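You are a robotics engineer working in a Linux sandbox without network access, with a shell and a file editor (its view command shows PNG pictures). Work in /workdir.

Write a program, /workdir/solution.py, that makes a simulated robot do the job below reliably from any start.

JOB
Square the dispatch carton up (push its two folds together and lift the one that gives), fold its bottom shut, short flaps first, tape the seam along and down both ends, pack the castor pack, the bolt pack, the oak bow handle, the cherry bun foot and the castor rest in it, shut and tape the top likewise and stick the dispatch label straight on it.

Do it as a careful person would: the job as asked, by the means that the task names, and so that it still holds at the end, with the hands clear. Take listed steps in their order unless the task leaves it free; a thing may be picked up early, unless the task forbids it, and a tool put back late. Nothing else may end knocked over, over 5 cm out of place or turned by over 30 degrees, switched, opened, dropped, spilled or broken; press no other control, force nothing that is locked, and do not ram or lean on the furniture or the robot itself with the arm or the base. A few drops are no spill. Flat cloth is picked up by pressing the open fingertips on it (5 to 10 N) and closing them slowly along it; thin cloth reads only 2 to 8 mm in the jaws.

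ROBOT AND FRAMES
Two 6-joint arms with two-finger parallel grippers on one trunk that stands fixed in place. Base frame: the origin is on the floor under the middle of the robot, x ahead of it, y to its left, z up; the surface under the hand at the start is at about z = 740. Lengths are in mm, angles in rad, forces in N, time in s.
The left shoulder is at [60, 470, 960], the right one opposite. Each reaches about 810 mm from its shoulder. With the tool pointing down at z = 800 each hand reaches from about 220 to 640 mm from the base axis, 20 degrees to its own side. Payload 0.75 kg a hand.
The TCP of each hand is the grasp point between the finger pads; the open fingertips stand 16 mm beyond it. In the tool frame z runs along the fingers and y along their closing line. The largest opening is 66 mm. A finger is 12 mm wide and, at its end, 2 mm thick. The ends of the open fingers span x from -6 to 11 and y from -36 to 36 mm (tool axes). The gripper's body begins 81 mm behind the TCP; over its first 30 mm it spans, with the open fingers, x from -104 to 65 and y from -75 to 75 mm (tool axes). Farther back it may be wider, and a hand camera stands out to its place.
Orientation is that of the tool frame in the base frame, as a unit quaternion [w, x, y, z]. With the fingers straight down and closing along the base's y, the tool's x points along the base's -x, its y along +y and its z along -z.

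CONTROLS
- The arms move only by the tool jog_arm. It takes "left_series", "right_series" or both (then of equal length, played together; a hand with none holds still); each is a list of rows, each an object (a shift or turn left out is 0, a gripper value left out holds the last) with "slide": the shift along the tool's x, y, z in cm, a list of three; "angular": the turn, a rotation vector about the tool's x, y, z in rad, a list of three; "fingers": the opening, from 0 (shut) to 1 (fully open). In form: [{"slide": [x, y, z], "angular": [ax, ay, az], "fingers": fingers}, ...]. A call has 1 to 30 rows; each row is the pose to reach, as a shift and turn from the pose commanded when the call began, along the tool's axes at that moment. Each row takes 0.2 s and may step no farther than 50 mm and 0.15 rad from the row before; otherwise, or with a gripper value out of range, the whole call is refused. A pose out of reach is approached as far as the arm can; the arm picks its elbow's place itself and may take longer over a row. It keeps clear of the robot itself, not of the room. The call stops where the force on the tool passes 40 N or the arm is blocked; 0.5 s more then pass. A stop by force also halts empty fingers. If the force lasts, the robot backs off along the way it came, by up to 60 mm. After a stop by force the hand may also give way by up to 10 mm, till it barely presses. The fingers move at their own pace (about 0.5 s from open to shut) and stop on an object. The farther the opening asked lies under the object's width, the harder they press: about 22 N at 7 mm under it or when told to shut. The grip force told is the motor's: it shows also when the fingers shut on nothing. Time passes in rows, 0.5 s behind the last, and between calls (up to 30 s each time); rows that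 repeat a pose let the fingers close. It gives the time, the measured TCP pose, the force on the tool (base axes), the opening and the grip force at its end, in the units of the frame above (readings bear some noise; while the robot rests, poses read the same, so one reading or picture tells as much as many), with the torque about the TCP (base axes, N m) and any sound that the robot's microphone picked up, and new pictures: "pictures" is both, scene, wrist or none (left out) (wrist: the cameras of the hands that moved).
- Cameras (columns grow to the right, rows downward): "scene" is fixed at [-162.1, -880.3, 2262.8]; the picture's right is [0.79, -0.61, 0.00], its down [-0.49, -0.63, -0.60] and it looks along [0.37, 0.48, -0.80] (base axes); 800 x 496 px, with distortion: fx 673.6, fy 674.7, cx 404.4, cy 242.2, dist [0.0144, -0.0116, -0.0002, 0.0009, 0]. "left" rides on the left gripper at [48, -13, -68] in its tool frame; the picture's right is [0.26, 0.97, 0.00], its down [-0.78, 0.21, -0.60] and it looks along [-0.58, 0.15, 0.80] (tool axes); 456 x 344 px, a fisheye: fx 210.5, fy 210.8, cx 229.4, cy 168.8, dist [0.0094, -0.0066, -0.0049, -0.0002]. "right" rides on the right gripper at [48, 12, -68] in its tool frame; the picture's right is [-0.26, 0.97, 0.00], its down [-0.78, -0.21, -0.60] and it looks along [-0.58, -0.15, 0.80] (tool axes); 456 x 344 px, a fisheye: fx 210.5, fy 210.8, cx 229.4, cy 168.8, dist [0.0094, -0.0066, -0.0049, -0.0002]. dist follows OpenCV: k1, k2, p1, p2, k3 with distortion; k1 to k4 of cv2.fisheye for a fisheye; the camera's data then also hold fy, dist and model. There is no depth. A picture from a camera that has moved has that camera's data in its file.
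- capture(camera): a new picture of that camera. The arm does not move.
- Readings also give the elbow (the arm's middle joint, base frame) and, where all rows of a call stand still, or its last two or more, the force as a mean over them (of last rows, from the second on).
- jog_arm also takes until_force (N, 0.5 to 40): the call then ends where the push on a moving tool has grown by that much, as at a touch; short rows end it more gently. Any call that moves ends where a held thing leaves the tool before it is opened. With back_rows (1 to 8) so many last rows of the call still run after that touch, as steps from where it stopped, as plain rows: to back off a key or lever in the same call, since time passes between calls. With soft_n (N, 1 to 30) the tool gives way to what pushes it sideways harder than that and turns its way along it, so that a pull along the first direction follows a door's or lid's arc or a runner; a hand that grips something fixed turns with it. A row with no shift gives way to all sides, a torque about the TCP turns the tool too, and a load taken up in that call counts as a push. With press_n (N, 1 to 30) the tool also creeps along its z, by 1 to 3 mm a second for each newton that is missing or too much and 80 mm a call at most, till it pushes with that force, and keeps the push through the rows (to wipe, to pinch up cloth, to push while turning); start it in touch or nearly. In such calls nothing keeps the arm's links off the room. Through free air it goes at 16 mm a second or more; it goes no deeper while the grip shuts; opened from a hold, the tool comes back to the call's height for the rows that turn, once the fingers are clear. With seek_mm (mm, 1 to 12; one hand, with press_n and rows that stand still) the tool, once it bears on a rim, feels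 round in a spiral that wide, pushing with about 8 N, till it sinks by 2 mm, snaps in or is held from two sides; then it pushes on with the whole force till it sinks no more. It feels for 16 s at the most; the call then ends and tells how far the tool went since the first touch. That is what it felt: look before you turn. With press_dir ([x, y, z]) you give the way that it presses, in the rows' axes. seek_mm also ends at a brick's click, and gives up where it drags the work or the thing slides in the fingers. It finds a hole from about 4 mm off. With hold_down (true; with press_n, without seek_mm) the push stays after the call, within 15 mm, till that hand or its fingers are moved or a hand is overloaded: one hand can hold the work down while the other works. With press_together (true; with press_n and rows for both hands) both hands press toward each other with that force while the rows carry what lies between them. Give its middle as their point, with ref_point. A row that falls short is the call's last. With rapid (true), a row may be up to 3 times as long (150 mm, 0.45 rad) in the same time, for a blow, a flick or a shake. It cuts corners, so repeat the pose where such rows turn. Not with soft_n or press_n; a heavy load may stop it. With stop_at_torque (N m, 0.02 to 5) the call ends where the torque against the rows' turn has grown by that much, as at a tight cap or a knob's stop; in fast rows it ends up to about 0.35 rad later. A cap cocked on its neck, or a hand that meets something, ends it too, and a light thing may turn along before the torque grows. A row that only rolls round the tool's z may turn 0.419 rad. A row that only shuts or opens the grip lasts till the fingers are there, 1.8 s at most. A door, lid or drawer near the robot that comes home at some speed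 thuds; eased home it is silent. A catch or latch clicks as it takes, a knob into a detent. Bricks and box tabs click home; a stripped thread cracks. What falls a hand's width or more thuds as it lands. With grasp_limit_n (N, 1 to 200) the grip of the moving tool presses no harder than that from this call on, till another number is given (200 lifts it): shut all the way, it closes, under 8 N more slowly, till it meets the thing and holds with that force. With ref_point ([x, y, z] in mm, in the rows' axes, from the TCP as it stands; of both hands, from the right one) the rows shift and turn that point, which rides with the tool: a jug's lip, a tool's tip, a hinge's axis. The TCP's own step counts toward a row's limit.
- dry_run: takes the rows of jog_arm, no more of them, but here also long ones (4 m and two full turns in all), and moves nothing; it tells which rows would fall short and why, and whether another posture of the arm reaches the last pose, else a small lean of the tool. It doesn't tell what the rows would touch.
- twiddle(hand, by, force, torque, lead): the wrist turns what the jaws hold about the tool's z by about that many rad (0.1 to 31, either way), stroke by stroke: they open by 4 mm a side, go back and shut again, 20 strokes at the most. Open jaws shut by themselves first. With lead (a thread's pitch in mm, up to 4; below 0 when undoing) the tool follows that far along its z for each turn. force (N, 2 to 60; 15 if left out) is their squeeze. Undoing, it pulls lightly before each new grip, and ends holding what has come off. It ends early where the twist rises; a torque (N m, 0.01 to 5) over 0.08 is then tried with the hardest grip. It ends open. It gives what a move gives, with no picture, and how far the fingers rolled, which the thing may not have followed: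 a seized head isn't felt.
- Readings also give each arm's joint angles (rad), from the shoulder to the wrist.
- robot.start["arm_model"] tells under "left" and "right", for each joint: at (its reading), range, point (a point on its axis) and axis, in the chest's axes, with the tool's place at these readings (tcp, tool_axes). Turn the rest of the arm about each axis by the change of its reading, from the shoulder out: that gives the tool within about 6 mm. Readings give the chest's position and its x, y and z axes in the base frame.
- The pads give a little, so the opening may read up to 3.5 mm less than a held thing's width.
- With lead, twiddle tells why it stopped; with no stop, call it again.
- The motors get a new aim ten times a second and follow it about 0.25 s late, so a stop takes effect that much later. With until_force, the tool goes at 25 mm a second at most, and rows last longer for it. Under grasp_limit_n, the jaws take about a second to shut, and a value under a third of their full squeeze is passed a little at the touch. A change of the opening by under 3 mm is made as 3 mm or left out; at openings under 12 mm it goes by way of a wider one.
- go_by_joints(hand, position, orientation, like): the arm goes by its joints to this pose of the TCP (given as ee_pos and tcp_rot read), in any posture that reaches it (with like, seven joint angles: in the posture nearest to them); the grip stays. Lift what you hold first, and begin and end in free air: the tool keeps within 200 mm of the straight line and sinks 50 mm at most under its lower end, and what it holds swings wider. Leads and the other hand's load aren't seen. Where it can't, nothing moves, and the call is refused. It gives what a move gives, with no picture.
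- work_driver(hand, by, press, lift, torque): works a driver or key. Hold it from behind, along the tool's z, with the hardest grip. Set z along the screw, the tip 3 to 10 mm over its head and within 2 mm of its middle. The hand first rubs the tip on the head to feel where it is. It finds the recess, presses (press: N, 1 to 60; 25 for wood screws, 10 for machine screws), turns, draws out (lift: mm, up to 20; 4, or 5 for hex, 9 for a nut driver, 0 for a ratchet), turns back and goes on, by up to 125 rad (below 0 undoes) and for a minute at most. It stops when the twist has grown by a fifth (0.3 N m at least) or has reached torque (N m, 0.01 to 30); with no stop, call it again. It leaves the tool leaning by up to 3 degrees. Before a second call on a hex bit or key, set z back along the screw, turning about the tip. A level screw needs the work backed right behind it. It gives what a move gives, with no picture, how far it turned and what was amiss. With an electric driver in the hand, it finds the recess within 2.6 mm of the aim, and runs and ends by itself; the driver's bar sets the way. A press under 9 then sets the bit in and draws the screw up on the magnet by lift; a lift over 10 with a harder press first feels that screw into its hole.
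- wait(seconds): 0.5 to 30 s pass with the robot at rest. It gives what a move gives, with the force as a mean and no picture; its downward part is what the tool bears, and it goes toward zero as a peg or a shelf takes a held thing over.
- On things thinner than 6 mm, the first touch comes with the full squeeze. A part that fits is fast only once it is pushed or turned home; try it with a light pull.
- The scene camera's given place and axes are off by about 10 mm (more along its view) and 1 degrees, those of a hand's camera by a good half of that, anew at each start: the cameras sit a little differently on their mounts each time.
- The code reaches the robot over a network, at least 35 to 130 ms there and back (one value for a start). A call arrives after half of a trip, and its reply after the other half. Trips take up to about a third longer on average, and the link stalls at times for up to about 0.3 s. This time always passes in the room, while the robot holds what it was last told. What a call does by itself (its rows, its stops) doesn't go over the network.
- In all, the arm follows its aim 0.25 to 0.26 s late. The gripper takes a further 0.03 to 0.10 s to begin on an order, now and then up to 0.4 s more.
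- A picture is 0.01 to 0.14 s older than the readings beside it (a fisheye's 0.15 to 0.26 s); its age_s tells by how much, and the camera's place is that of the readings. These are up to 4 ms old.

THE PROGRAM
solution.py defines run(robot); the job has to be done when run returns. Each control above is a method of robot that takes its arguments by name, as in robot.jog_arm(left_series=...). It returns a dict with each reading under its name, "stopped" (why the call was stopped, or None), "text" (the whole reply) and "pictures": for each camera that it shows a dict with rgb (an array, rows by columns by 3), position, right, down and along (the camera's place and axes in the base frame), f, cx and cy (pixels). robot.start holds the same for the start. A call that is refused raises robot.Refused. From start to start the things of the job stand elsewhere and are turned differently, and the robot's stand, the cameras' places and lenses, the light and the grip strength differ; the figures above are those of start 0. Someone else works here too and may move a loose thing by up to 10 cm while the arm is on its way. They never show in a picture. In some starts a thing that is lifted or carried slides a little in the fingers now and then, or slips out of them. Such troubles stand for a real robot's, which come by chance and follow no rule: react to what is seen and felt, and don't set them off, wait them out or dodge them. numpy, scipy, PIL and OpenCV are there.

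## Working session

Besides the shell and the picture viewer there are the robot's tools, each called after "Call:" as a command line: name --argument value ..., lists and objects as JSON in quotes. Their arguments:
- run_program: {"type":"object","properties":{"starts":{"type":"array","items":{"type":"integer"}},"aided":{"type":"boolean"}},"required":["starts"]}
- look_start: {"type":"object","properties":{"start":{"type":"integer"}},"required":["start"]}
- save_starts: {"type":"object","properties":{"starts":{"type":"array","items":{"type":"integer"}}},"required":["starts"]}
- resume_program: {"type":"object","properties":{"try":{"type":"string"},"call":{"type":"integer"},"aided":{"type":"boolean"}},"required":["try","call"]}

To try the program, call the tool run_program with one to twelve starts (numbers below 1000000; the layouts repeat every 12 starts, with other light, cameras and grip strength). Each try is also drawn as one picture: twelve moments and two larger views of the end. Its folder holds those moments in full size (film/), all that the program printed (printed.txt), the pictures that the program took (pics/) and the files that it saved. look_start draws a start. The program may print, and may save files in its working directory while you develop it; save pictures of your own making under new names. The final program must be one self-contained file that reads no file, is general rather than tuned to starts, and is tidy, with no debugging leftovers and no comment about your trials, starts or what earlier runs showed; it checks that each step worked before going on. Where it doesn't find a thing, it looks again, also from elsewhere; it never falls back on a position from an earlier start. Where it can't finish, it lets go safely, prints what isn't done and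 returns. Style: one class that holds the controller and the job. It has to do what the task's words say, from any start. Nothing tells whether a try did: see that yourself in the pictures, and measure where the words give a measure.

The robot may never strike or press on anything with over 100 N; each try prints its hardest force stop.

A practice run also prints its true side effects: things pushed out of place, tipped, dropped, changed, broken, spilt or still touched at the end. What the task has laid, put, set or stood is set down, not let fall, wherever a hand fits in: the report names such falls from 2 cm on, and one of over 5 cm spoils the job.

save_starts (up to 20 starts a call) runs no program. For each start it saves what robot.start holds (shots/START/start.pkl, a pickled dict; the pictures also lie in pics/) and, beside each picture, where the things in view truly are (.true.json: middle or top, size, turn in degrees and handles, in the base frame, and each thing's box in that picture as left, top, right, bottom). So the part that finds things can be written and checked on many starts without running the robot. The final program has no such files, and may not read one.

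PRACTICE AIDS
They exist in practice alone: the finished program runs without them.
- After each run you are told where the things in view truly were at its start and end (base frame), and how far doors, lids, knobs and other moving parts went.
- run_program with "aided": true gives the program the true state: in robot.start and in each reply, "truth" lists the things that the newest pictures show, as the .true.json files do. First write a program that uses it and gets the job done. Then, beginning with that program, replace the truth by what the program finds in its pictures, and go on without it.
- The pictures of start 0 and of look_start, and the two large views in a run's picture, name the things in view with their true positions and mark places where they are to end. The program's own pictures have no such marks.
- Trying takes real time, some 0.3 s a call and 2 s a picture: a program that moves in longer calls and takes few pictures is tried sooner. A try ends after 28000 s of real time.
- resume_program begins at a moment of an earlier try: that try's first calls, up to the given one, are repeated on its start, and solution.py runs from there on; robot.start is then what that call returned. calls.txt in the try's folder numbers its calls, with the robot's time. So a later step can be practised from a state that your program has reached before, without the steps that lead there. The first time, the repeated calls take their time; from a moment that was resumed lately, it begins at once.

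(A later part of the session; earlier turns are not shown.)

```bash
cd /workdir && cat dev/p6.py dev/p7.py dev/p8.py
```

```text
    # ------------------------------------------------------------ packing

    def fit_item(self, cams, item, x, span):
        def model(x):
            return lying(item.shape, x)

        middle = vec(*x[:2], TABLE + item.size[2] / 2)
        cams = [cam for cam in cams if sample(cam["mask"], project(cam, middle[None]))[0] > 0.5] or cams
        x = search(cams, model, x, item.tint, span, [0] if item.round else range(0, 180, 12))
        scale = min(cam["f"] / norm(cam["p"] - middle) for cam in cams)
        reaches = np.unique(np.maximum(scale * vec(0, 3.5, 7, 14), 3).round())[::-1]
        x, share = fit(cams, model, x, item.tint, vec(20, 20, 0.1 if item.round else 20), reaches, 4)
        return x, share - 0.1 / len(cams) ** 2

    def spot_item(self, cams, item):
        """The place on the table that looks most like an item, and how well it fits."""
        spots = grid(np.arange(200, 800, 8), np.arange(-150, 620, 8), [TABLE + 25])
        spots = spots[[gap(spot[None], self.box, self.bulk) > 15 and norm(spot - shoulder("left")) < 840
                       for spot in spots]]
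        ring, score = lathe((item.size[0] / 2 + 14, 0))[::2], 0
        for cam in cams:
            image = tinted(cam["rgb"], item.tint, 2)
            around = np.percentile(sample(image, project(cam, spots[:, None] + ring)), 65, axis=1)
            score = np.maximum(score, sample(image * cam["mask"], project(cam, spots)) - np.maximum(around, 0))
        found = [(None, 0)]
        while len(found) < 9 and score.max() > 22:
            peak = spots[score.argmax()]
            score[np.linalg.norm(spots - peak, axis=1) < 45] = 0
            found.append(self.fit_item(cams, item, np.r_[peak[:2], 0], item.size[0] / 2))
        self.cands = sorted(found, key=lambda f: -f[1])[:3]
        return max(found, key=lambda f: f[1])

    def survey(self, items):
        """Look over the table's left part till the first of these items is found."""
        cams = []
        for target, eye in (((430, 330), (390, 330, 1100)), ((600, 260), (500, 260, 1080)),
                            ((350, 250), (330, 300, 1060)), ((480, 450), (420, 430, 1080)),
                            ((620, 80), (500, 180, 1100)), ((250, 120), (280, 220, 1080))):
            cam, = self.peek(vec(*target, TABLE), {"left": vec(*eye)}, 18)
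            cams.append(dict(cam, mask=cam["mask"] * ~fill(cam, self.solids, 5)))
            if len(cams) < 2:
                continue
            for item in items:
                spot, share = self.spot_item(cams, item)
                self.spots[item.name] = spot if share > 0.62 - 0.03 * len(cams) else None
            if self.spots[items[0].name] is not None:
                return

    def best_grasp(self, item, spot):
        """How good the best grasp of an item is, its two poses above and round the item, and where
        the middle of the item's underside then lies in the tool."""
        high = 10 + min(12, item.size[2] / 3)
        others = [(self.spots[other.name], other.size * (0.5, 0.5, 1)) for other in ITEMS
                  if other is not item and self.spots.get(other.name) is not None]
        options = []
        for head in spot[2] + np.arange(0, 360, 20 if item.round else 180):
            for side in (0,) if item.round else (0, -12, 12):
                R = Rz(head) @ Rx(side) @ leaning(0, item.lean)
                p = vec(*spot[:2], TABLE + high) - 6 * R[:, 2]
                ways, hand = [(p - 75 * R[:, 2], R), (p, R)], p + HAND_OUTLINE @ R.T
                room = min([20, gap(hand, self.box, self.bulk), *(gap(hand, *other) for other in others)])
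                merit = self.posture("left", ways)[0]
                options.append((merit - abs(side) / 200 + (room - 20) / 100, merit > 0.03, ways))
        _, possible, ways = max(options, key=lambda option: option[0] + option[1])
        return possible, ways, 6 * Z - high * leaning(0, item.lean)[2]

    def pull_closer(self, item, spot, far):
        """Bring an item from the edge of the reach to where the hand can take it from above: a pack
        that lies crosswise is raked by its far edge, anything else is gripped."""
        h, out = "left", heading(spot[:2] - shoulder("left")[:2])
        askew = 0 if item.round else wrap(spot[2] - out, 180)
        rake = item.size[1] > 30 and abs(askew) > 50
        turn = wrap(askew + 90, 180) if rake else askew - np.clip(askew, -30, 30) * (item.size[1] < 30)
        ahead, back = Rz(out + turn) @ X, -far * Rz(out) @ X
        tip = vec(*spot[:2], TABLE + 12) + rake * (ahead * (item.size[1] / 2 + 4) + (item.size[2] - 12) * Z)
        for lean in range(12, 41, 2):
            R = Rz(out + turn) @ Rx(-min(10, lean - 12) * sind(turn)) @ leaning(0, lean)
            if self.posture(h, [at_tip(tip + 45 * Z, R), at_tip(tip, R)])[0] > 0.05:
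                break
        self.P('pull', item.name, rake, lean, turn, far)
        opening, push = (36, -4 * Z) if rake else (FULL_OPEN, None)
        self.swing({h: [at_tip(tip + 90 * Z - 25 * ahead, R, opening), at_tip(tip, R), at_tip(tip + back, R)]})
        self.move({h: [at_tip(tip + 45 * Z, R)]}, step=20)
        self.move({h: [at_tip(tip, R, opening, push)]}, step=12)
        if not rake:
            self.grip({h: 0}, 6, grasp_limit_n=GENTLE)
        self.move({h: [at_tip(tip + back, R, None, push)]}, step=12)
        self.grip({h: opening})
        self.move({h: [at_tip(tip + back + 90 * Z, R)]}, step=20)
        return spot + back

    def pick(self, item):
        """Take an item from the table."""
        h, spot = "left", self.spots[item.name]
        for _ in range(5):
            possible, ways, _ = self.best_grasp(item, spot)
            if not possible:
                home = unit(shoulder(h) * (1, 1, 0) - spot * (1, 1, 0))
                far = next((far for far in range(10, 200, 10) if self.best_grasp(item, spot + far * home)[0]), 150)
                spot = self.pull_closer(item, spot, far + 15)
                continue
            self.swing({h: [(*ways[0], FULL_OPEN), ways[1]]}, hold=1)
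            before = spot
            spot, share = self.fit_item([self.sight(h)], item, spot, 36)
            if share < 0.45:
                raise Trouble(f"the {item.name} is not where it was")
            possible, (above, (p, R)), sole = self.best_grasp(item, spot)
            if possible and norm(spot[:2] - before[:2]) < 15 and norm(rotvec(R @ self.goal[h][1].T)) < 1:
                break
        else:
            raise Trouble(f"the {item.name} is out of reach")
        self.move({h: [above, (p, R)]}, step=15)
        if self.pose(h)[0][2] > p[2] + 8:
            raise Trouble(f"a finger came down on the {item.name}")
        self.grip({h: 0}, 6, grasp_limit_n=GENTLE)
        self.P('   grip %.1f' % self.width(h), self.now['left_finger_force'], self.pose(h)[0] - p)
        if abs(self.width(h) - item.grip) > 7:
            self.grip({h: FULL_OPEN})
            raise Trouble(f"the {item.name} was not gripped properly")
        self.carried[h] = sole + grid([-55, 55], [-25, 25], [0])
        self.move({h: [(p + 60 * Z, R)]}, step=15)

    def stow(self, item):
        """Set the held item down in the carton. The gripper's rail has to stay in the middle of the
        opening, so the hand tilts to reach the sides."""
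        h, (along, across, base), half = "left", item.place, item.size[1] / 2
        sole = self.carried[h].mean(0)
        rail = vec(0, 0, -96) - sole
        tilt = min(range(36), key=lambda t: abs(norm(rail) * sind(t) + half * (1 - cosd(t)) - abs(across)))

        def way(k, up):
            R = Rx(k * tilt * np.sign(across)) @ leaning(180, 24 + k * (lean - 24))
            bottom = vec(k * along, -(R @ rail)[1], FLOOR + base + half * sind(tilt) + up)
            return self.finger(bottom + R @ (TIP * Z - sole), R, None)

        def shove(across, up):
            return self.finger((along, across, FLOOR + up), Rx(across / 2.1) @ leaning(180, 20))

        over, lean = self.rim + FLAP + 20 - base, item.lean
        p, R = self.goal[h][:2]
        home = shoulder(h)[:2] - p[:2]
        self.move({h: [(vec(*(p[:2] + unit(home) * max(0, norm(home) - 480)), way(0, over)[0][2]), R)]}, step=25)
        if not self.fit_box([self.sight("right")]):
            self.find_box()
        while lean < item.lean + 10 and self.posture(h, [way(1, 95 - base), way(1, -3)])[2] < 0.04:
            lean += 2
        self.swing({h: [way(0, over)[:2], way(1, 0)]})
        self.move({h: [way(1, 95 - base)]}, step=15)
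        self.make_up(h)
        self.move({h: [way(1, 20), way(1, -3)]}, step=10)
        self.P('   down', self.pose(h)[0] - self.goal[h][0])
        if self.width(h) < item.grip - 8:
            raise Trouble(f"the {item.name} has slipped out")
        self.grip({h: min(FULL_OPEN, self.width(h) + 12)})
        self.forget_load(h)
        self.packed += 1
        p, R = self.goal[h][:2]
        self.move({h: [(p - 32 * R[:, 2], R), way(1, 50)]}, step=15)
        if item.shoved_to:
            edge = item.shoved_to + half + 6
            self.move({h: [shove(20, 60), shove(60, 50), shove(60, 16), shove(edge, 16), shove(edge + 12, 50)]}, step=12)
        self.move({h: [way(1, 95 - base), way(0, over)]}, step=15)
        self.trim[h] = np.zeros(6)
        self.P(self.n, item.name, IT(self))

    def pack_next(self):
        """Pack the first of the items that are left. One that has slipped out over the carton and
        is nowhere on the table is in the carton."""
        h, done, over = "left", self.packed, False
        item = ITEMS[done]
        for attempt in range(6):
            try:
                if not self.holds(h):
                    if attempt or self.spots.get(item.name) is None:
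                        self.survey(ITEMS[done:])
                    if self.spots[item.name] is None:
                        self.packed += int(over)
                        break
                    self.pick(item)
                self.stow(item)
            except Trouble as trouble:
                self.P('  !!', trouble)
                over = gap(self.tip(h)[None], self.box, self.bulk + 100 * Z) < 0
                self.draw_back()
                if self.width(h) < item.grip - 8:
                    self.forget_load(h)
                self.find_box()
            if self.packed > done:
                break
        if self.packed == done:
            raise Trouble(f"the {item.name} could not be packed")
        self.spots[item.name] = None

    def pack(self):
        self.bring_to(MIDDLE)
        while self.packed < len(ITEMS):
            self.pack_next()
        self.grip({"left": FULL_OPEN}, 1, grasp_limit_n=200)
        self.find_box()

    # ------------------------------------------------------------ the label

    def find_label(self):
        spot = self.find_thing("label", label_solids, WHITE, ((540, -500), (660, -460), (420, -530), (560, -390)))
        eye = vec(min(spot[0] - 70, 620), spot[1], 1010)
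        cams = self.peek(vec(*spot[:2], LABEL_HEIGHT), {"right": eye}, 18)
        closer, share = self.locate(cams, label_solids, spot, WHITE, 30, 0)
        self.P('   near', closer, share)
        return closer if share > 0.65 else spot

    @staticmethod
    def peeling(spot, roll):
        """The way to pinch the end of the label that sticks out of its feeder, and to peel it off."""
        ahead, R = Rz(spot[2]) @ X, leaning(spot[2], np.interp(spot[0], (430, 450), (51, 62)), roll)
        tip = vec(*spot[:2], LABEL_HEIGHT) - (LABEL[0] / 2 - PINCH) * ahead
        return [at_tip(tip + along * ahead + up * Z, R, opening) for along, up, opening in (
            (-32, 70, 36), (-25, 7, 36), (0, 4, 36), (4, 16, 0), (50, 85, 0), (50, 150, 0))]

    def laying(self, roll, aside=0, skew=0):
        """The way to lay the label down from its free end on, and to draw the fingers off it."""
        R = Ry(32) @ Rz(-skew) @ Ry(-32) @ leaning(0, 58, roll)
        return [self.finger((along, LABEL_ACROSS - aside, self.rim + up), R, opening)
                for along, up, opening in ((-12, 100, 0), (-12, 68, 0), (-25, 51, 0), (-35, 32, 0),
                                           (-41, 11, 0), (-43, 11, 9), (-85, 16, 9), (-100, 70, 9))]

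    def measure_label(self):
        """By how far the label over the carton hangs aside and askew in the right hand's fingers."""
        def model(x):
            return [block(*LABEL, 0.5) @ (S @ Ry(43) @ Rz(x[2])).T + vec(*x[:2], middle[2])]

        S, cams = Rz(self.box[2]), [self.sight("left")]
        middle = self.tip("right") + S @ vec(30, 0, -27)
        x = search(cams, model, np.r_[middle[:2], 0], WHITE, 24, range(-24, 25, 4))
        x, share = fit(cams, model, x, WHITE, vec(10, 10, 10), (12, 6, 3), 4)
        self.P('   hangs', S[:2, :2].T @ (x[:2] - middle[:2]), '%.1f q%.2f' % (x[2], share))
        if share < 0.3:
            self.forget_load("right")
            raise Trouble("the label is not in the fingers")
        return (x[:2] - middle[:2]) @ S[:2, 1] - (LABEL[0] / 2 - PINCH) * sind(x[2]), x[2]

    def take_label(self):
        h, spot = "right", self.find_label()
        roll = max((90, -90), key=lambda roll: min(
            self.posture(h, way)[0] for way in (self.peeling(spot, roll), self.laying(roll))))
        ways = self.peeling(spot, roll)
        self.swing({h: ways})
        self.move({h: ways[1:2]}, step=20)
        self.make_up(h, (1, 1, 1))
        self.move({h: ways[2:3]}, step=10)
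        self.grip({h: 0}, 4); LB(self, 'shut')
        self.move({h: ways[3:]}, step=10)
        self.trim[h] = np.zeros(6)
        self.carried[h], self.label_roll = grid([-38, 38], [-30, 30], [TIP + 80]), roll

    def dab(self, along, up=0, push=0, opening=0):
        return self.finger((along, LABEL_ACROSS, self.rim + 5 + up), leaning(180, 36), opening, (0, 0, -push))

    def dabs(self, spots, opening):
        return [self.dab(along, *way, opening) for along in spots for way in ((12, 0), (0, 0), (0, 8), (0, 0), (12, 0))]

    def lay_label(self):
        """The left hand presses the free end down and holds it while the right one lets go."""
        dab = self.dab
        self.swing({"right": self.laying(self.label_roll), "left": [dab(100, 105, 0, FULL_OPEN), dab(30), dab(-45)]},
                   hold=1)
        self.make_up("right", (1, 1, 1)); LB(self, 'over')
        ways = self.laying(self.label_roll, *self.measure_label())
        self.move({"right": ways[1:5]}, step=10); LB(self, 'lay')
        self.move({"left": [dab(40, 25)]}, step=20)
        self.make_up("left")
        self.move({"left": self.dabs((45, 25), 0) + [dab(5, 15), dab(5), dab(5, 0, 8)]}, step=12); LB(self, 'pressed')
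        self.label_laid = True
        self.forget_load("right")
        self.grip({"right": 9})
        self.move({"right": ways[5:]}, step=10); LB(self, 'off')
        self.move({"left": [dab(5), dab(5, 30)]}, step=12)

    def rub_label(self):
        ways = self.dabs((-15, -32, -48), 0) + self.dabs((-48, -24, 0, 24, 48), 54) + [self.dab(60, 90, 0, 54)]
        self.swing({"left": [self.dab(5, 30), self.dab(-48), self.dab(48)]})
        self.move({"left": ways}, step=12); LB(self, 'wiped')
        self.trim = {h: np.zeros(6) for h in HANDS}

    def label_skew(self):
        """By how many degrees the label on the carton lies askew."""
        def model(x):
            return lying([block(*LABEL, 0.5)], x, TABLE + self.rim + BOARD)

        self.find_box()
        place = self.finger((0, LABEL_ACROSS, self.rim), DOWN)[0] - TIP * Z
        cams = self.peek(place, {"left": place + vec(-20, 60, 210)})
        x = search(cams, model, np.r_[place[:2], self.box[2]], WHITE, 60, range(-40, 41, 8))
        x, share = fit(cams, model, x, WHITE, vec(20, 20, 10), (8, 4, 3), 5)
        self.P('   label', self.on_box(np.r_[x[:2], 0]), x[2] - self.box[2], share)
        if share < 0.5:
            self.label_laid = False
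            raise Trouble("the label is not on the carton")
        return abs(x[2] - self.box[2])

    # ------------------------------------------------------------ the job

    def shut(self):
        """Fold the upper end of the standing carton shut, short flaps first."""
        self.insist(self.fold_short_flaps)
        self.insist(self.fold_long_flaps)

    def lay_tape(self):
        self.return_gun()
        self.bring_to(BENCH)
        self.take_gun()
        self.find_box()
        if not self.is_at(BENCH, 40):
            raise Trouble("the carton has moved")
        self.tape()

    def return_gun(self):
        if not self.gun_rest:
            return
        if self.width("right") < HANDLE / 2 or not self.holds("right"):
            self.forget_load("right")
            self.take_gun()
        self.put_gun_back()

    def seal(self):
        """Tape the upper end, and go over it again where that has left gaps."""
        for _ in range(3):
            self.insist(self.lay_tape, tries=4)
            self.insist(self.return_gun)
            if not self.insist(self.bare_spots):
                return
            self.P('  !! bare')
        self.flaws.append(f"the tape on the {('bottom', 'top')[self.upper]} has gaps")

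    def close_bottom(self):
        self.turn_to(180)
        self.shut()

    def turn_over(self):
        self.bring_to(MIDDLE)
        self.turn_to(0)

    def put_label_on(self):
        if not self.holds("right"):
            self.bring_to(DESK)
        if not self.label_laid:
            if not self.holds("right"):
                self.take_label()
            self.find_box()
            self.lay_label()
        self.rub_label()
        return self.label_skew()

    def label(self):
        if self.insist(self.put_label_on) > 8:
            self.flaws.append("the label lies askew")

    def let_go(self):
        """Put down what the hands hold, as well as can be, and take them clear."""
        self.draw_back()
        try:
            if self.gun_rest and self.width("right") > HANDLE / 2:
                self.put_gun_back()
            if self.holds("left"):
                sole, R = self.carried["left"].mean(0), leaning(0, 12)
                ways = [(vec(400, 330, TABLE + up) - R @ sole, R) for up in (150, 0)]
                self.swing({"left": ways})
                self.move({"left": ways[1:]}, step=10)
            self.grip({h: FULL_OPEN for h in HANDS})
        except Trouble:
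            pass
        self.draw_back()

    def run(self):
        steps = (("square the carton up", self.square_up), ("fold its bottom shut", self.close_bottom),
                 ("tape the bottom", self.seal), ("stand it upright", self.turn_over), ("pack it", self.pack),
                 ("fold its top shut", self.shut), ("tape the top", self.seal), ("label it", self.label))
        for k, (_, step) in enumerate(steps):
            try:
                step()
            except Trouble as trouble:
                self.let_go()
                self.flaws.append(f"stopped because {trouble}; still to do: {', '.join(s for s, _ in steps[k:])}")
                break
        print(f"Not done: {'; '.join(self.flaws)}." if self.flaws else "The carton is packed, taped and labelled.")
```

```bash
cd /workdir && cat dev/final.py dev/mk.sh dev/zdev.py dev/e0.py dev/mall dev/sum dev/tl; cat dev/mock.py
```

```text
"""Strip the development calls from dev/p?.py -> /workdir/final.py"""
import glob,re
src=''.join(open(f).read() for f in sorted(glob.glob('/workdir/dev/p?.py')))
out=[]
for l in src.split('\n'):
    if re.match(r"\s*(self\.(P|show|showgun|showfit|init_job)\(|self\.cands =|if not look: self\.showgun)",l): continue
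    l=re.sub(r"; (LB\(self|self\.showgun\().*$","",l)
    out.append(l)
src='\n'.join(out)
src=re.sub(r'\n\n\n+(    # -)',r'\n\n\1',src)
src=re.sub(r'([^\n])\n(    # ------|    def seat)',r'\1\n\n\2',src)
src=re.sub(r'except Trouble as trouble:\n(?!.*trouble)',r'except Trouble:\n',src) if 0 else src
L=src.split('\n')
for i,l in enumerate(L):
    if l.strip()=='except Trouble as trouble:':
        ind=len(l)-len(l.lstrip()); j=i+1
        while L[j].strip() and len(L[j])-len(L[j].lstrip())>ind: j+=1
        if not any('trouble' in k for k in L[i+1:j]): L[i]=l.replace(' as trouble','')
src='\n'.join(L).rstrip('\n')+'\n\n\ndef run(robot):\n    CartonJob(robot).run()\n'
open('/workdir/final.py','w').write(src)
#!/bin/bash
cd /workdir/dev; cat p?.py e0.py ${1:-e.py} zdev.py > ../solution.py; python3 -m py_compile ../solution.py && echo ok

import pickle, os, sys, traceback, time
np.set_printoptions(precision=1, suppress=True, linewidth=200)
GUNS={k:(t['centre'][0]-38,t['centre'][1]-18,t['yaw']) for k,t in pickle.load(open('/workdir/dev/guns.pkl','rb')).items()}
class Dev(CartonJob):
    mock=property(lambda s:type(s.robot).__name__=='Mock')
    def T(s): return {k:t for k,t in s.truth.items() if t['t']==s.now['t']}
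    def ang(s):
        T=s.T(); return next((T[k]['now'] if k!='back wall' else 180-T[k]['now'] for k in('left wall','right wall','back wall') if k in T),-1)
    def __init__(s,robot):
        s.n=0; s.f=open('log.txt','w'); s.rec=[]; s.quiet=False; s.vn=0; s.robot=robot; s.now=dict(robot.start); s.truth={}
        if s.now['t']>0:
            sn=[pickle.load(open(f,'rb')) for f in open('/workdir/dev/resume.txt').read().split()[-6:][::-1]]
            d=lambda x:abs(x[0]['t']-s.now['t'])+sum(norm(vec(*x[0][h+'_ee_pos'])-s.now[h+'_ee_pos']) for h in HANDS)
            sn=min(sn,key=d); s.contact={h:np.zeros(3) for h in HANDS}; s.rack=0.; s.spots={}; s.heard=[]; s.flaws=[]; s.packed=0; s.__dict__.update({k:v for k,v in sn[1].items() if k not in('rim','bulk')}); s.gun_grip=s.gun_grip if s.gun_grip is None else np.r_[s.gun_grip,0][:5]; s.P('resumed',s.n,round(d(sn),1))
        else: super().__init__(robot)
        s.upd(robot.start)
    def upd(s,r):
        for t in r.get('truth') or []:
            k=t['name'].replace('dispatch ','').replace('carton ',''); o=s.truth.get(k)
            if o and 'now' not in t and k!='inside' and s.now['t']-o['t']<9 and norm(vec(*t['centre'])-o['centre'])>12 and min(norm(s.pose(h)[0]-c) for h in HANDS for c in (t['centre'],o['centre']))>(260 if k=='carton' else 110) and not(k in[i.name for i in ITEMS] and norm(vec(*t['centre'][:2])-s.box[:2])<150): s.P('  MOVED',s.n,k,o['centre'],t['centre'])
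            s.truth[k]=dict(t,t=s.now['t'])
    def joints(s,h): return s.plan[h] if s.mock and h in s.plan else super().joints(h)
    def fit_box(s,*a,**k):
        if s.mock: s.former=None; return True
        return super().fit_box(*a,**k)
    def bare_spots(s):
        r=super().bare_spots(); return 0 if s.mock else r
    def measure_gun(s,*a,**k):
        if not s.mock: return super().measure_gun(*a,**k)
        p,R=s.pose('right'); return s.on_box(p+R@s.gun[0])
    def measure_label(s): return (0,0) if s.mock else super().measure_label()
    def label_skew(s):
        try: return super().label_skew()
        except Trouble:
            if s.mock: return 0
            raise
    def let_go(s):
        s.P('Traceback',*[f'{f.name}:{f.lineno}' for f in traceback.extract_tb(sys.exc_info()[2])],repr(sys.exc_info()[1])); super().let_go()
    def pick(s,item):
        s.item=item.grip; super().pick(item)
    def fit_item(s,cams,item,x,*a):
        if not s.mock:
            r=super().fit_item(cams,item,x,*a); t=s.T().get(item.name)
            if t and r[1]>.55 and len(cams)==1: s.P('   item',s.n,item.name[:8],r[0],'q%.2f'%r[1],'err',r[0][:2]-t['centre'][:2],'%.1f'%wrap(r[0][2]-t['yaw'],180))
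            return r
        t=s.truth[item.name]; return s.__dict__.get('pulled',{}).get(item.name,vec(*t['centre'][:2],t['yaw'])),1
    def locate(s,cams,model,x,*a):
        if not s.mock: return super().locate(cams,model,x,*a)
        if model is gun_solids: return vec(*GUNS.get(s.layout,(450,-360,0))),1
        if model is flat_solids: return x,1
        t=s.truth['label']; return vec(*t['centre'][:2],t['yaw']+90),1
    layout=property(lambda s:s.robot.layout)
    def calibrate(s):
        if not s.mock:
            f=super().calibrate(); s.P('cal',f,*[np.degrees(x) for x in s.offset.values()]); return f
        b=s.truth['front bottom flap']; a=wrap(heading(b['axis'])-90,180); return vec(*(vec(*b['centre'])+Rz(a)@X*94)[:2],a)
    @property
    def tb(s):
        try: s._tb=s.truebox()
        except Exception: pass
        return s.__dict__.get('_tb',s.box)
    def pull_closer(s,item,spot,far):
        r=super().pull_closer(item,spot,far); s.__dict__.setdefault('pulled',{})[item.name]=r; return r
    def width(s,h): return max(super().width(h),22 if h=='right' else s.__dict__.get('item',0)) if s.mock else super().width(h)
    def truebox(s):
        if s.mock: return s.box
        T=s.T(); c=vec(*T['carton']['centre'][:2]); a=Rz(T['carton']['yaw'])@X; hd=s.box[2]+wrap(heading(a)-s.box[2],180); n=(Rz(hd)@Y)[:2]
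        w=[vec(*T[k]['centre'][:2]) for k in('left wall','right wall','back wall') if k in T]
        n=n*np.sign((w[0]-c)@n); m=c+87*n
        if 'back wall' in T: m=(c+T['back wall']['centre'][:2])/2
        return vec(*(m+s.gauge),hd)
    gauge=vec(0,0)
    def snap(s):
        if s.mock: return
        d={k:v for k,v in s.__dict__.items() if k not in('robot','f','rec','now') and not callable(v)}
        os.makedirs('snaps',exist_ok=True); pickle.dump(({k:v for k,v in s.now.items() if k!='pictures'},d),open('snaps/%d.pkl'%s.n,'wb'))
    def P(s,*a): print(*a,file=s.f,flush=True)
    def call(s,name,**a):
        r=super().call(name,**a); s.n+=1; s.upd(r); s.rec.append({k:v for k,v in r.items() if k!='pictures'})
        extra=[l for l in r['text'].split('\n') if l and not l.startswith(('left_','right_','t:','chest')) and 'joints allow' not in l and 'stops so far' not in l]
        if extra and name!='capture': s.P('  >>',s.n,' | '.join(extra)[:150])
        return r
    def as_view(s,h,pic):
        v=super().as_view(h,pic); v['truth']={k:t for k,t in s.truth.items() if t['t']==s.now['t']}; v['n']=s.n
        os.makedirs('views',exist_ok=True); pickle.dump((v,s.offset,s.mount),open('views/%03d_%s.pkl'%(s.n,h[0]),'wb'))
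        return v
    def tr(s):
        T={k:t for k,t in s.truth.items() if t['t']==s.now['t']}; o=''
        if 'carton' in T: c=T['carton']; o+=f"C{c['centre']} y{c['yaw']} t{c['tilt']} "
        o+='a=%.1f '%s.ang()
        for k,t in sorted(T.items()):
            if 'now' in t and 'wall' not in k and abs(t['now'])>2: o+=''.join(w[0]+(w[1] if w in('back','bottom') else '') for w in k.split()[:2])+f"={t['now']:.0f} "
        return o.replace('.0','')
    def show(s,tag='',hs=()):
        o=f'[{s.n}] {tag} t={s.now["t"]:.1f} '+s.tr()
        for h in hs:
            h={'l':'left','r':'right'}[h[0]]
            p,R=s.pose(h); c,C=s.goal[h][:2]
            o+=f'\n    {h[0]} p={p} e={p-c} re={np.degrees(rotvec(R@C.T))} F={s.force(h)} g={s.width(h)}'
        s.P(o); s.snap()
    def play(s,*a,**k):
        super().play(*a,**k); ok=True
        if s.mock: s.P('  mock',s.n,*[f'{h[0]}:{np.degrees(s.plan[h]).round().astype(int).tolist()} m{np.degrees(joint_margin(s.plan[h])):.0f}' for h in a[0]])
        if ok: s.rec[-1]['cmd']=dict(s.sent)
        s.snap()
        return ok
def logged(name):
    f=getattr(Dev,name)
    def g(s,*a,**k):
        r=f(s,*a,**k); s.show(name); return r
    setattr(Dev,name,g)
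for name in 'square_up tumble shift fold_short_flaps fold_long_flaps seal pack label'.split(): logged(name)
def run(robot):
    s=Dev(robot); t=time.time()
    try: exp(s)
    except Exception: s.P('Traceback',*[f'{f.name}:{f.lineno}' for f in traceback.extract_tb(sys.exc_info()[2])],repr(sys.exc_info()[1]))
    s.P('real %.0f s, sim %.0f s'%(time.time()-t,s.now['t'])); pickle.dump(s.rec,open('rec.pkl','wb'))

    def init_job(self): pass
    def showgun(s,tag): G(s,tag,False)
    def showfit(s,cams,model,best):
        if s.mock: return
        s.P('   fit',s.n,best[0],'q%.2f'%best[1],'err',best[0][:3]-s.truebox() if 'carton' in s.T() and any(k+' wall' in s.T() for k in('left','right','back')) else None,*[fit([c],model,best[0],TAN,vec(30,30,10,.1))[0][:3]-best[0][:3] for c in cams if len(cams)>1])
def see(s,tag):
    s.call('capture',camera='scene'); s.show(tag)
def G(s,tag,pic=True):
    h='right'
    if s.roll is None: s.roll=180
    if pic: s.call('capture',camera='scene')
    g=s.truth.get('red tape gun',dict(centre=(0,0,0),handles=[(1,1,1)])); p,R=s.pose(h); c=R.T@(vec(*g['centre'])-p); k=R.T@(vec(*g['handles'][0])-p)
    tb=s.tb
    d=c-k; u=unit(d*vec(1,0,1)); tw=np.degrees(np.arctan2(-d[1],norm(d[[0,2]])))-10.8
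    ut=u*cosd(tw)-Y*sind(tw); vt=-Y*cosd(tw)-u*sind(tw); rt=k+236*ut-33*vt
    s.snap(); B=Rz(-s.box[2]); m=B@(p+R@s.gun[0]-vec(*s.box[:2],TABLE+s.rim)) if hasattr(s,'gun') else ''
    s.P(s.n,tag,'g%.0f tw%.1f'%(np.degrees(np.arctan2(u[0],u[2])),tw),'true',(Rz(-tb[2])@(vec(*g['handles'][0])+R@(rt-k)-vec(*tb[:2],TABLE+s.rim))).round(),'model',np.round(m) if len(m) else '','F',B@s.force(h))
    if s.mock: u=vec(sind(67),0,cosd(67)); rt=180*u+33*Y
    return rt, np.column_stack([u,-Y,np.cross(u,-Y)])
def IT(s):
    try: b=s.truebox()
    except Exception: return 'no box'
    S=Rz(b[2]); return ' | '.join(f"{n.split()[-1][0]+n[0]} {(S.T@(vec(*t['centre'])-vec(*b[:2],TABLE))).round().astype(int).tolist()} y{wrap(t['yaw']-b[2],180):.0f} t{t['tilt']}" for n,t in s.T().items() if n in [i.name for i in ITEMS] and norm(vec(*t['centre'][:2])-s.box[:2])<150)
def LB(s,tag,pic=True):
    if pic: s.call('capture',camera='scene')
    t=s.T().get('label'); b=s.tb; B=Rz(-s.box[2]); o=vec(*s.box[:2],TABLE+s.rim)
    s.P(s.n,tag,*[f'{h[0]} {(B@(s.tip(h)-o)).round()} F{(B@s.force(h)).round()}' for h in HANDS],'label',t and ((Rz(-b[2])@(vec(*t['centre'])-vec(*b[:2],TABLE+s.rim))).round(),round(wrap(t['yaw']+90-b[2],180)),t['tilt']))
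def ITS(s):
    if s.mock: return ''
    s.call('capture',camera='scene'); a=IT(s)
    if 'ho' not in a: s.call('capture',camera='left'); a=IT(s)
    return a+' tip %s'%(s.on_box(s.tip('left'))+s.rim*Z).round()+' F%s'%(Rz(-s.box[2])@s.force('left')).round()
#!/bin/bash
cd /workdir; for k in ${@:-0 1 2 3 4 5 6 7 8 9 10 11}; do echo -n "$k "; python3 dev/mock.py $k | tail -1; done
#!/bin/bash
# short summary of runs
for d in "$@"; do echo "== $d: $(grep -h 'Not done\|is packed' $d/printed.txt | tail -1)"; /workdir/dev/lg $d | grep -E '!!|stopped|Traceback|MOVED|real |   label|castor rest p|thud|q0\.[0-5]' | cut -c1-230; done
#!/bin/sh
for d in "$@"; do echo $d; grep -v -E "in hand|near|find|view|fit|measured" $d/log.txt | cut -c1-150 | sed 's/model \[[^]]*\]//; s/  */ /g; s/np.float64//g; s/\.\([] ]\)/\1/g' | tr '\n' '|' | sed 's/| >> [0-9]* heard://g' | tr '|' '\n'; done
"""mock.py START | mock.py RUNDIR CALL : kinematics only"""
import sys,os,pickle,json,glob,numpy as np
sys.path.insert(0,'/workdir'); import solution as S
from scipy.spatial.transform import Rotation as Rot
class Refused(Exception): pass
class Mock:
    mock=True; Refused=Refused
    def __init__(s,a):
        k=a[0] if len(a)==1 else str(int(a[0].rstrip('/').split('start')[-1].split('_')[0])%12)
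        s.layout=int(k); s.start=pickle.load(open(f'/workdir/shots/{k}/start.pkl','rb')); s.pics=s.start['pictures']
        s.start['truth']=list({t['name']:t for f in glob.glob(f'/workdir/shots/{k}/pics/*.true.json') for t in json.load(open(f))['things']}.values())
        s.cmd={}; s.seat={}
        for h in S.HANDS:
            p,R=s.pose(h); c=s.pics[h]; s.seat[h]=(R.T@(c['position']-p),R.T@np.array([c['right'],c['down'],c['along']]).T)
        if len(a)>1: f=f'{a[0]}/snaps/{a[1]}.pkl'; open('/workdir/dev/resume.txt','a').write(f+'\n'); sn=pickle.load(open(f,'rb')); s.start={**sn[0],'pictures':{}}
        s.now=dict(s.start); s.cmd={h:s.pose(h) for h in S.HANDS}
        if len(a)>1: s.cmd=dict(sn[1]['sent'])
    def pose(s,h):
        w,x,y,z=s.start[h+'_tcp_rot']; return np.array(s.start[h+'_ee_pos']),Rot.from_quat([x,y,z,w]).as_matrix()
    def put(s,h,p,R,q=None):
        q=S.CartonJob.nearest(h,p,R,np.delete(np.array(s.now[h+'_joint angles']),2) if q is None else q,False)
        x,y,z,w=Rot.from_matrix(R).as_quat(); s.now.update({h+'_ee_pos':list(p),h+'_tcp_rot':[w,x,y,z],h+'_joint angles':list(np.insert(q,2,0))})
    def out(s,dt,**k): s.now['t']+=dt; return {**s.now,'stopped':None,'text':'','pictures':{},'heard':'rip, snap',**k}
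    def jog_arm(s,**a):
        for h in S.HANDS:
            rows=a.get(h+'_series')
            if not rows: continue
            assert len(rows)<=30; n=len(rows); p0,R0=last=s.cmd[h]
            for r in rows:
                p,R=p0+R0@np.array(r['slide'])*10,R0@S.rot(r['angular'])
                assert S.norm(p-last[0])<=50 and S.norm(S.rotvec(R@last[1].T))<=.15; last=p,R; s.put(h,p,R); s.now[h+'_grip_width']=r['fingers']*66
            s.cmd[h]=last
        return s.out(.2*n+.6)
    def go_by_joints(s,hand,position,orientation,like):
        w,x,y,z=orientation; s.cmd[hand]=np.array(position),Rot.from_quat([x,y,z,w]).as_matrix(); s.put(hand,*s.cmd[hand],np.delete(np.array(like),2)); return s.out(2)
    def wait(s,seconds): return s.out(seconds)
    def capture(s,camera):
        c=dict(s.pics[camera])
        if camera in s.cmd:
            p,R=s.cmd[camera]; c['position']=p+R@s.seat[camera][0]; c['right'],c['down'],c['along']=(R@s.seat[camera][1]).T
        return {'stopped':None,'text':'','pictures':{camera:c}}
a=[os.path.abspath(sys.argv[1]),sys.argv[2]] if len(sys.argv)>2 else sys.argv[1:]
m=Mock(a); os.makedirs('/tmp/mock',exist_ok=True); os.chdir('/tmp/mock'); S.run(m)
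t=open('log.txt').read(); print(*[l for l in t.split('\n') if 'Traceback' in l or '!!' in l][:3],t.split('\n')[-2])
```

```bash
cd /workdir && python3 dev/final.py && python3 -m py_compile final.py && grep -nE "self\.P\(|show|LB\(|IT\(|ITS|cands|init_job|truth" final.py; wc final.py; awk 'length>120' final.py | wc -l; sh dev/mk.sh && dev/mall
```

```text
831:        """The camera's pose as the flat carton shows it, in the carton's frame."""
952:        """Bring what is known of the carton into line with pictures; tells whether they show it."""
1463:        """How many spots along the seam and down both ends show in a picture, but not the tape's colour."""
 1862 11884 91565 final.py
1
ok
0 real 14 s, sim 675 s
1 real 13 s, sim 695 s
2 real 13 s, sim 659 s
3 real 13 s, sim 662 s
4 real 13 s, sim 669 s
5 real 13 s, sim 670 s
6 real 14 s, sim 679 s
7 real 13 s, sim 663 s
8 real 14 s, sim 703 s
9 real 13 s, sim 687 s
10 real 13 s, sim 669 s
11 real 13 s, sim 672 s
```

Call:
run_program --starts '[60,61,62,63,64,65,66,67,68,69,70,71]' --aided true

```text
start 60: the program ran to its end; ended at 773 s after 409 calls; force stops 0; side effects: none; picture: runs/097_start60/film.png
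truly, at the start (base frame, mm): castor pack middle [459.0, 400.0, 757.0], turned 156.0 degrees; dispatch carton inside top [429.0, 69.0, 828.0], turned -105.0 degrees; bolt pack middle [565.0, 266.0, 755.0], turned -123.0 degrees; oak bow handle middle [423.0, 285.0, 755.0], turned 104.0 degrees; cherry bun foot middle [670.0, 282.0, 759.0], turned -176.0 degrees; castor rest middle [324.0, 363.0, 749.0], turned -139.0 degrees; dispatch label middle [462.0, -498.0, 815.0], turned -86.0 degrees; dispatch carton back bottom flap middle [336.0, -82.0, 752.0], turned to 0.0 degrees (shut 90.0, open 0.0); dispatch carton back wall middle [427.0, -107.0, 752.0], turned to 178.0 degrees (shut 90.0, open 0.0); dispatch carton front bottom flap middle [382.0, 82.0, 742.0], turned to 0.0 degrees (shut 90.0, open 0.0); dispatch carton left bottom flap middle [395.0, 115.0, 749.0], turned to 0.0 degrees (shut 90.0, open 0.0); dispatch carton left wall middle [481.0, 91.0, 749.0], turned to 2.0 degrees (shut 90.0, open 0.0); dispatch carton back top flap middle [517.0, -132.0, 752.0], turned to 0.0 degrees (shut 90.0, open 0.0); dispatch carton front top flap middle [562.0, 32.0, 742.0], turned to 0.0 degrees (shut 90.0, open 0.0); dispatch carton left top flap middle [568.0, 67.0, 749.0], turned to 0.0 degrees (shut 90.0, open 0.0); red tape gun middle [545.0, -319.0, 769.0], turned 0.0 degrees
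truly, at the end (base frame, mm): dispatch carton middle [483.0, -3.0, 792.0], turned -45.0 degrees; dispatch label middle [388.0, -92.0, 845.0], turned 46.0 degrees; dispatch carton back top flap middle [390.0, -95.0, 843.0], turned to 90.2 degrees (shut 90.0, open 0.0); dispatch carton left top flap middle [365.0, -9.0, 839.0], turned to 89.9 degrees (shut 90.0, open 0.0); dispatch carton front top flap middle [452.0, -34.0, 843.0], turned to 90.2 degrees (shut 90.0, open 0.0); dispatch carton right top flap middle [477.0, -120.0, 839.0], turned to 89.9 degrees (shut 90.0, open 0.0); dispatch carton back wall middle [360.0, -126.0, 792.0], turned to 89.8 degrees (shut 90.0, open 0.0); dispatch carton left wall middle [335.0, 21.0, 792.0], turned to 90.2 degrees (shut 90.0, open 0.0); dispatch carton right wall middle [508.0, -150.0, 792.0], turned to 90.2 degrees (shut 90.0, open 0.0); red tape gun middle [530.0, -304.0, 769.0], turned -1.0 degrees; label feeder middle [488.0, -496.0, 777.0], turned -86.0 degrees
truly, parts that move: dispatch carton back bottom flap turns from 90 (shut) to 0 (open) degrees: 0 at the start, -1.1 to 90.3 on the way, 90 at the end; dispatch carton back wall turns from 90 (shut) to 0 (open) degrees: 178 at the start, 45 to 178 on the way, 89.8 at the end; dispatch carton front bottom flap turns from 90 (shut) to 0 (open) degrees: 0 at the start, -1.1 to 90.3 on the way, 90 at the end; dispatch carton left bottom flap turns from 90 (shut) to 0 (open) degrees: 0 at the start, 0 to 147.7 on the way, 89.7 at the end; dispatch carton left wall turns from 90 (shut) to 0 (open) degrees: 2 at the start, 2 to 135 on the way, 90.2 at the end; dispatch carton back top flap turns from 90 (shut) to 0 (open) degrees: 0 at the start, -1.6 to 90.3 on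 the way, 90.2 at the end; dispatch carton front top flap turns from 90 (shut) to 0 (open) degrees: 0 at the start, -0.3 to 90.3 on the way, 90.2 at the end; dispatch carton left top flap turns from 90 (shut) to 0 (open) degrees: 0 at the start, 0 to 147 on the way, 89.9 at the end
The carton is packed, taped and labelled.

start 61: the program ran to its end; ended at 783 s after 398 calls; force stops 0; side effects: none; picture: runs/097_start61/film.png
truly, at the start (base frame, mm): dispatch carton middle [424.0, 24.0, 742.0], turned -74.0 degrees; castor pack middle [605.0, 327.0, 757.0], turned 137.0 degrees; dispatch carton inside top [381.0, 11.0, 828.0], turned -74.0 degrees; bolt pack middle [493.0, 248.0, 755.0], turned 21.0 degrees; oak bow handle middle [442.0, 413.0, 755.0], turned 50.0 degrees; cherry bun foot middle [310.0, 375.0, 759.0], turned -11.0 degrees; castor rest middle [387.0, 275.0, 749.0], turned 28.0 degrees; dispatch label middle [418.0, -533.0, 815.0], turned -76.0 degrees; dispatch carton front bottom flap middle [334.0, -3.0, 742.0], turned to 0.0 degrees (shut 90.0, open 0.0); dispatch carton left bottom flap middle [328.0, 32.0, 749.0], turned to 0.0 degrees (shut 90.0, open 0.0); dispatch carton back bottom flap middle [382.0, -166.0, 752.0], turned to 0.0 degrees (shut 90.0, open 0.0); dispatch carton left wall middle [414.0, 58.0, 749.0], turned to 2.0 degrees (shut 90.0, open 0.0); dispatch carton back wall middle [472.0, -139.0, 752.0], turned to 178.0 degrees (shut 90.0, open 0.0); dispatch carton left top flap middle [500.0, 83.0, 749.0], turned to 0.0 degrees (shut 90.0, open 0.0); dispatch carton front top flap middle [514.0, 50.0, 742.0], turned to 0.0 degrees (shut 90.0, open 0.0); dispatch carton back top flap middle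 [562.0, -112.0, 752.0], turned to 0.0 degrees (shut 90.0, open 0.0)
truly, at the end (base frame, mm): dispatch carton middle [480.0, -10.0, 792.0], turned -46.0 degrees; dispatch label middle [387.0, -101.0, 845.0], turned 45.0 degrees; dispatch carton back top flap middle [389.0, -104.0, 843.0], turned to 90.2 degrees (shut 90.0, open 0.0); dispatch carton left top flap middle [365.0, -15.0, 839.0], turned to 89.9 degrees (shut 90.0, open 0.0); dispatch carton front top flap middle [449.0, -40.0, 843.0], turned to 90.1 degrees (shut 90.0, open 0.0); dispatch carton right top flap middle [474.0, -129.0, 839.0], turned to 89.9 degrees (shut 90.0, open 0.0); dispatch carton back wall middle [358.0, -134.0, 792.0], turned to 91.3 degrees (shut 90.0, open 0.0); dispatch carton left wall middle [334.0, 15.0, 792.0], turned to 88.7 degrees (shut 90.0, open 0.0); dispatch carton right wall middle [504.0, -159.0, 792.0], turned to 88.7 degrees (shut 90.0, open 0.0); red tape gun middle [484.0, -343.0, 769.0], turned -3.0 degrees; label feeder middle [446.0, -526.0, 777.0], turned -76.0 degrees
truly, parts that move: dispatch carton front bottom flap turns from 90 (shut) to 0 (open) degrees: 0 at the start, -0.3 to 90.3 on the way, 90 at the end; dispatch carton left bottom flap turns from 90 (shut) to 0 (open) degrees: 0 at the start, 0 to 148 on the way, 89.7 at the end; dispatch carton back bottom flap turns from 90 (shut) to 0 (open) degrees: 0 at the start, 0 to 90.3 on the way, 90 at the end; dispatch carton left wall turns from 90 (shut) to 0 (open) degrees: 2 at the start, 2 to 134.6 on the way, 88.7 at the end; dispatch carton back wall turns from 90 (shut) to 0 (open) degrees: 178 at the start, 45.4 to 178 on the way, 91.3 at the end; dispatch carton left top flap turns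 from 90 (shut) to 0 (open) degrees: 0 at the start, 0 to 147.1 on the way, 89.9 at the end; dispatch carton front top flap turns from 90 (shut) to 0 (open) degrees: 0 at the start, 0 to 90.3 on the way, 90.1 at the end; dispatch carton back top flap turns from 90 (shut) to 0 (open) degrees: 0 at the start, -1.6 to 90.3 on the way, 90.2 at the end
The carton is packed, taped and labelled.

start 62: the program ran to its end; ended at 782 s after 395 calls; force stops 0; side effects: none; picture: runs/097_start62/film.png
truly, at the start (base frame, mm): castor pack middle [547.0, 270.0, 757.0], turned 10.0 degrees; dispatch carton inside top [460.0, 31.0, 828.0], turned -106.0 degrees; bolt pack middle [555.0, 386.0, 755.0], turned 56.0 degrees; oak bow handle middle [428.0, 295.0, 755.0], turned -97.0 degrees; cherry bun foot middle [360.0, 216.0, 759.0], turned -51.0 degrees; castor rest middle [354.0, 338.0, 749.0], turned 138.0 degrees; dispatch label middle [678.0, -512.0, 815.0], turned -82.0 degrees; dispatch carton left bottom flap middle [426.0, 77.0, 749.0], turned to 0.0 degrees (shut 90.0, open 0.0); dispatch carton back bottom flap middle [365.0, -118.0, 752.0], turned to 0.0 degrees (shut 90.0, open 0.0); dispatch carton front bottom flap middle [413.0, 45.0, 742.0], turned to 0.0 degrees (shut 90.0, open 0.0); dispatch carton right bottom flap middle [358.0, -153.0, 745.0], turned to -0.0 degrees (shut 90.0, open 0.0); dispatch carton left wall middle [513.0, 52.0, 749.0], turned to 2.0 degrees (shut 90.0, open 0.0); dispatch carton back wall middle [455.0, -145.0, 752.0], turned to 178.0 degrees (shut 90.0, open 0.0); dispatch carton right wall middle [445.0, -179.0, 745.0], turned to 2.0 degrees (shut 90.0, open 0.0); dispatch carton left top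 flap middle [599.0, 26.0, 749.0], turned to 0.0 degrees (shut 90.0, open 0.0); dispatch carton back top flap middle [545.0, -171.0, 752.0], turned to 0.0 degrees (shut 90.0, open 0.0)
truly, at the end (base frame, mm): dispatch carton middle [478.0, -22.0, 792.0], turned -44.0 degrees; dispatch label middle [393.0, -121.0, 845.0], turned 46.0 degrees; dispatch carton left top flap middle [364.0, -32.0, 839.0], turned to 90.0 degrees (shut 90.0, open 0.0); dispatch carton back top flap middle [392.0, -120.0, 843.0], turned to 90.2 degrees (shut 90.0, open 0.0); dispatch carton front top flap middle [448.0, -54.0, 843.0], turned to 90.2 degrees (shut 90.0, open 0.0); dispatch carton right top flap middle [476.0, -142.0, 839.0], turned to 90.0 degrees (shut 90.0, open 0.0); dispatch carton back wall middle [362.0, -152.0, 792.0], turned to 91.7 degrees (shut 90.0, open 0.0); dispatch carton left wall middle [332.0, -3.0, 792.0], turned to 88.3 degrees (shut 90.0, open 0.0); dispatch carton right wall middle [508.0, -171.0, 792.0], turned to 88.3 degrees (shut 90.0, open 0.0); red tape gun middle [563.0, -337.0, 769.0], turned -7.0 degrees
truly, parts that move: dispatch carton left bottom flap turns from 90 (shut) to 0 (open) degrees: 0 at the start, 0 to 147.3 on the way, 89.8 at the end; dispatch carton back bottom flap turns from 90 (shut) to 0 (open) degrees: 0 at the start, 0 to 90.3 on the way, 90 at the end; dispatch carton front bottom flap turns from 90 (shut) to 0 (open) degrees: 0 at the start, -0.4 to 90.3 on the way, 90 at the end; dispatch carton right bottom flap turns from 90 (shut) to 0 (open) degrees: -0 at the start, -0 to 147.1 on the way, 89.8 at the end; dispatch carton left wall turns from 90 (shut) to 0 (open) degrees: 2 at the start, 2 to 135 on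 the way, 88.3 at the end; dispatch carton back wall turns from 90 (shut) to 0 (open) degrees: 178 at the start, 45 to 178 on the way, 91.7 at the end; dispatch carton right wall turns from 90 (shut) to 0 (open) degrees: 2 at the start, 2 to 135 on the way, 88.3 at the end; dispatch carton left top flap turns from 90 (shut) to 0 (open) degrees: 0 at the start, 0 to 147.1 on the way, 90 at the end
The carton is packed, taped and labelled.

start 63: the program ran to its end; ended at 846 s after 458 calls; force stops 0; side effects: none; picture: runs/097_start63/film.png
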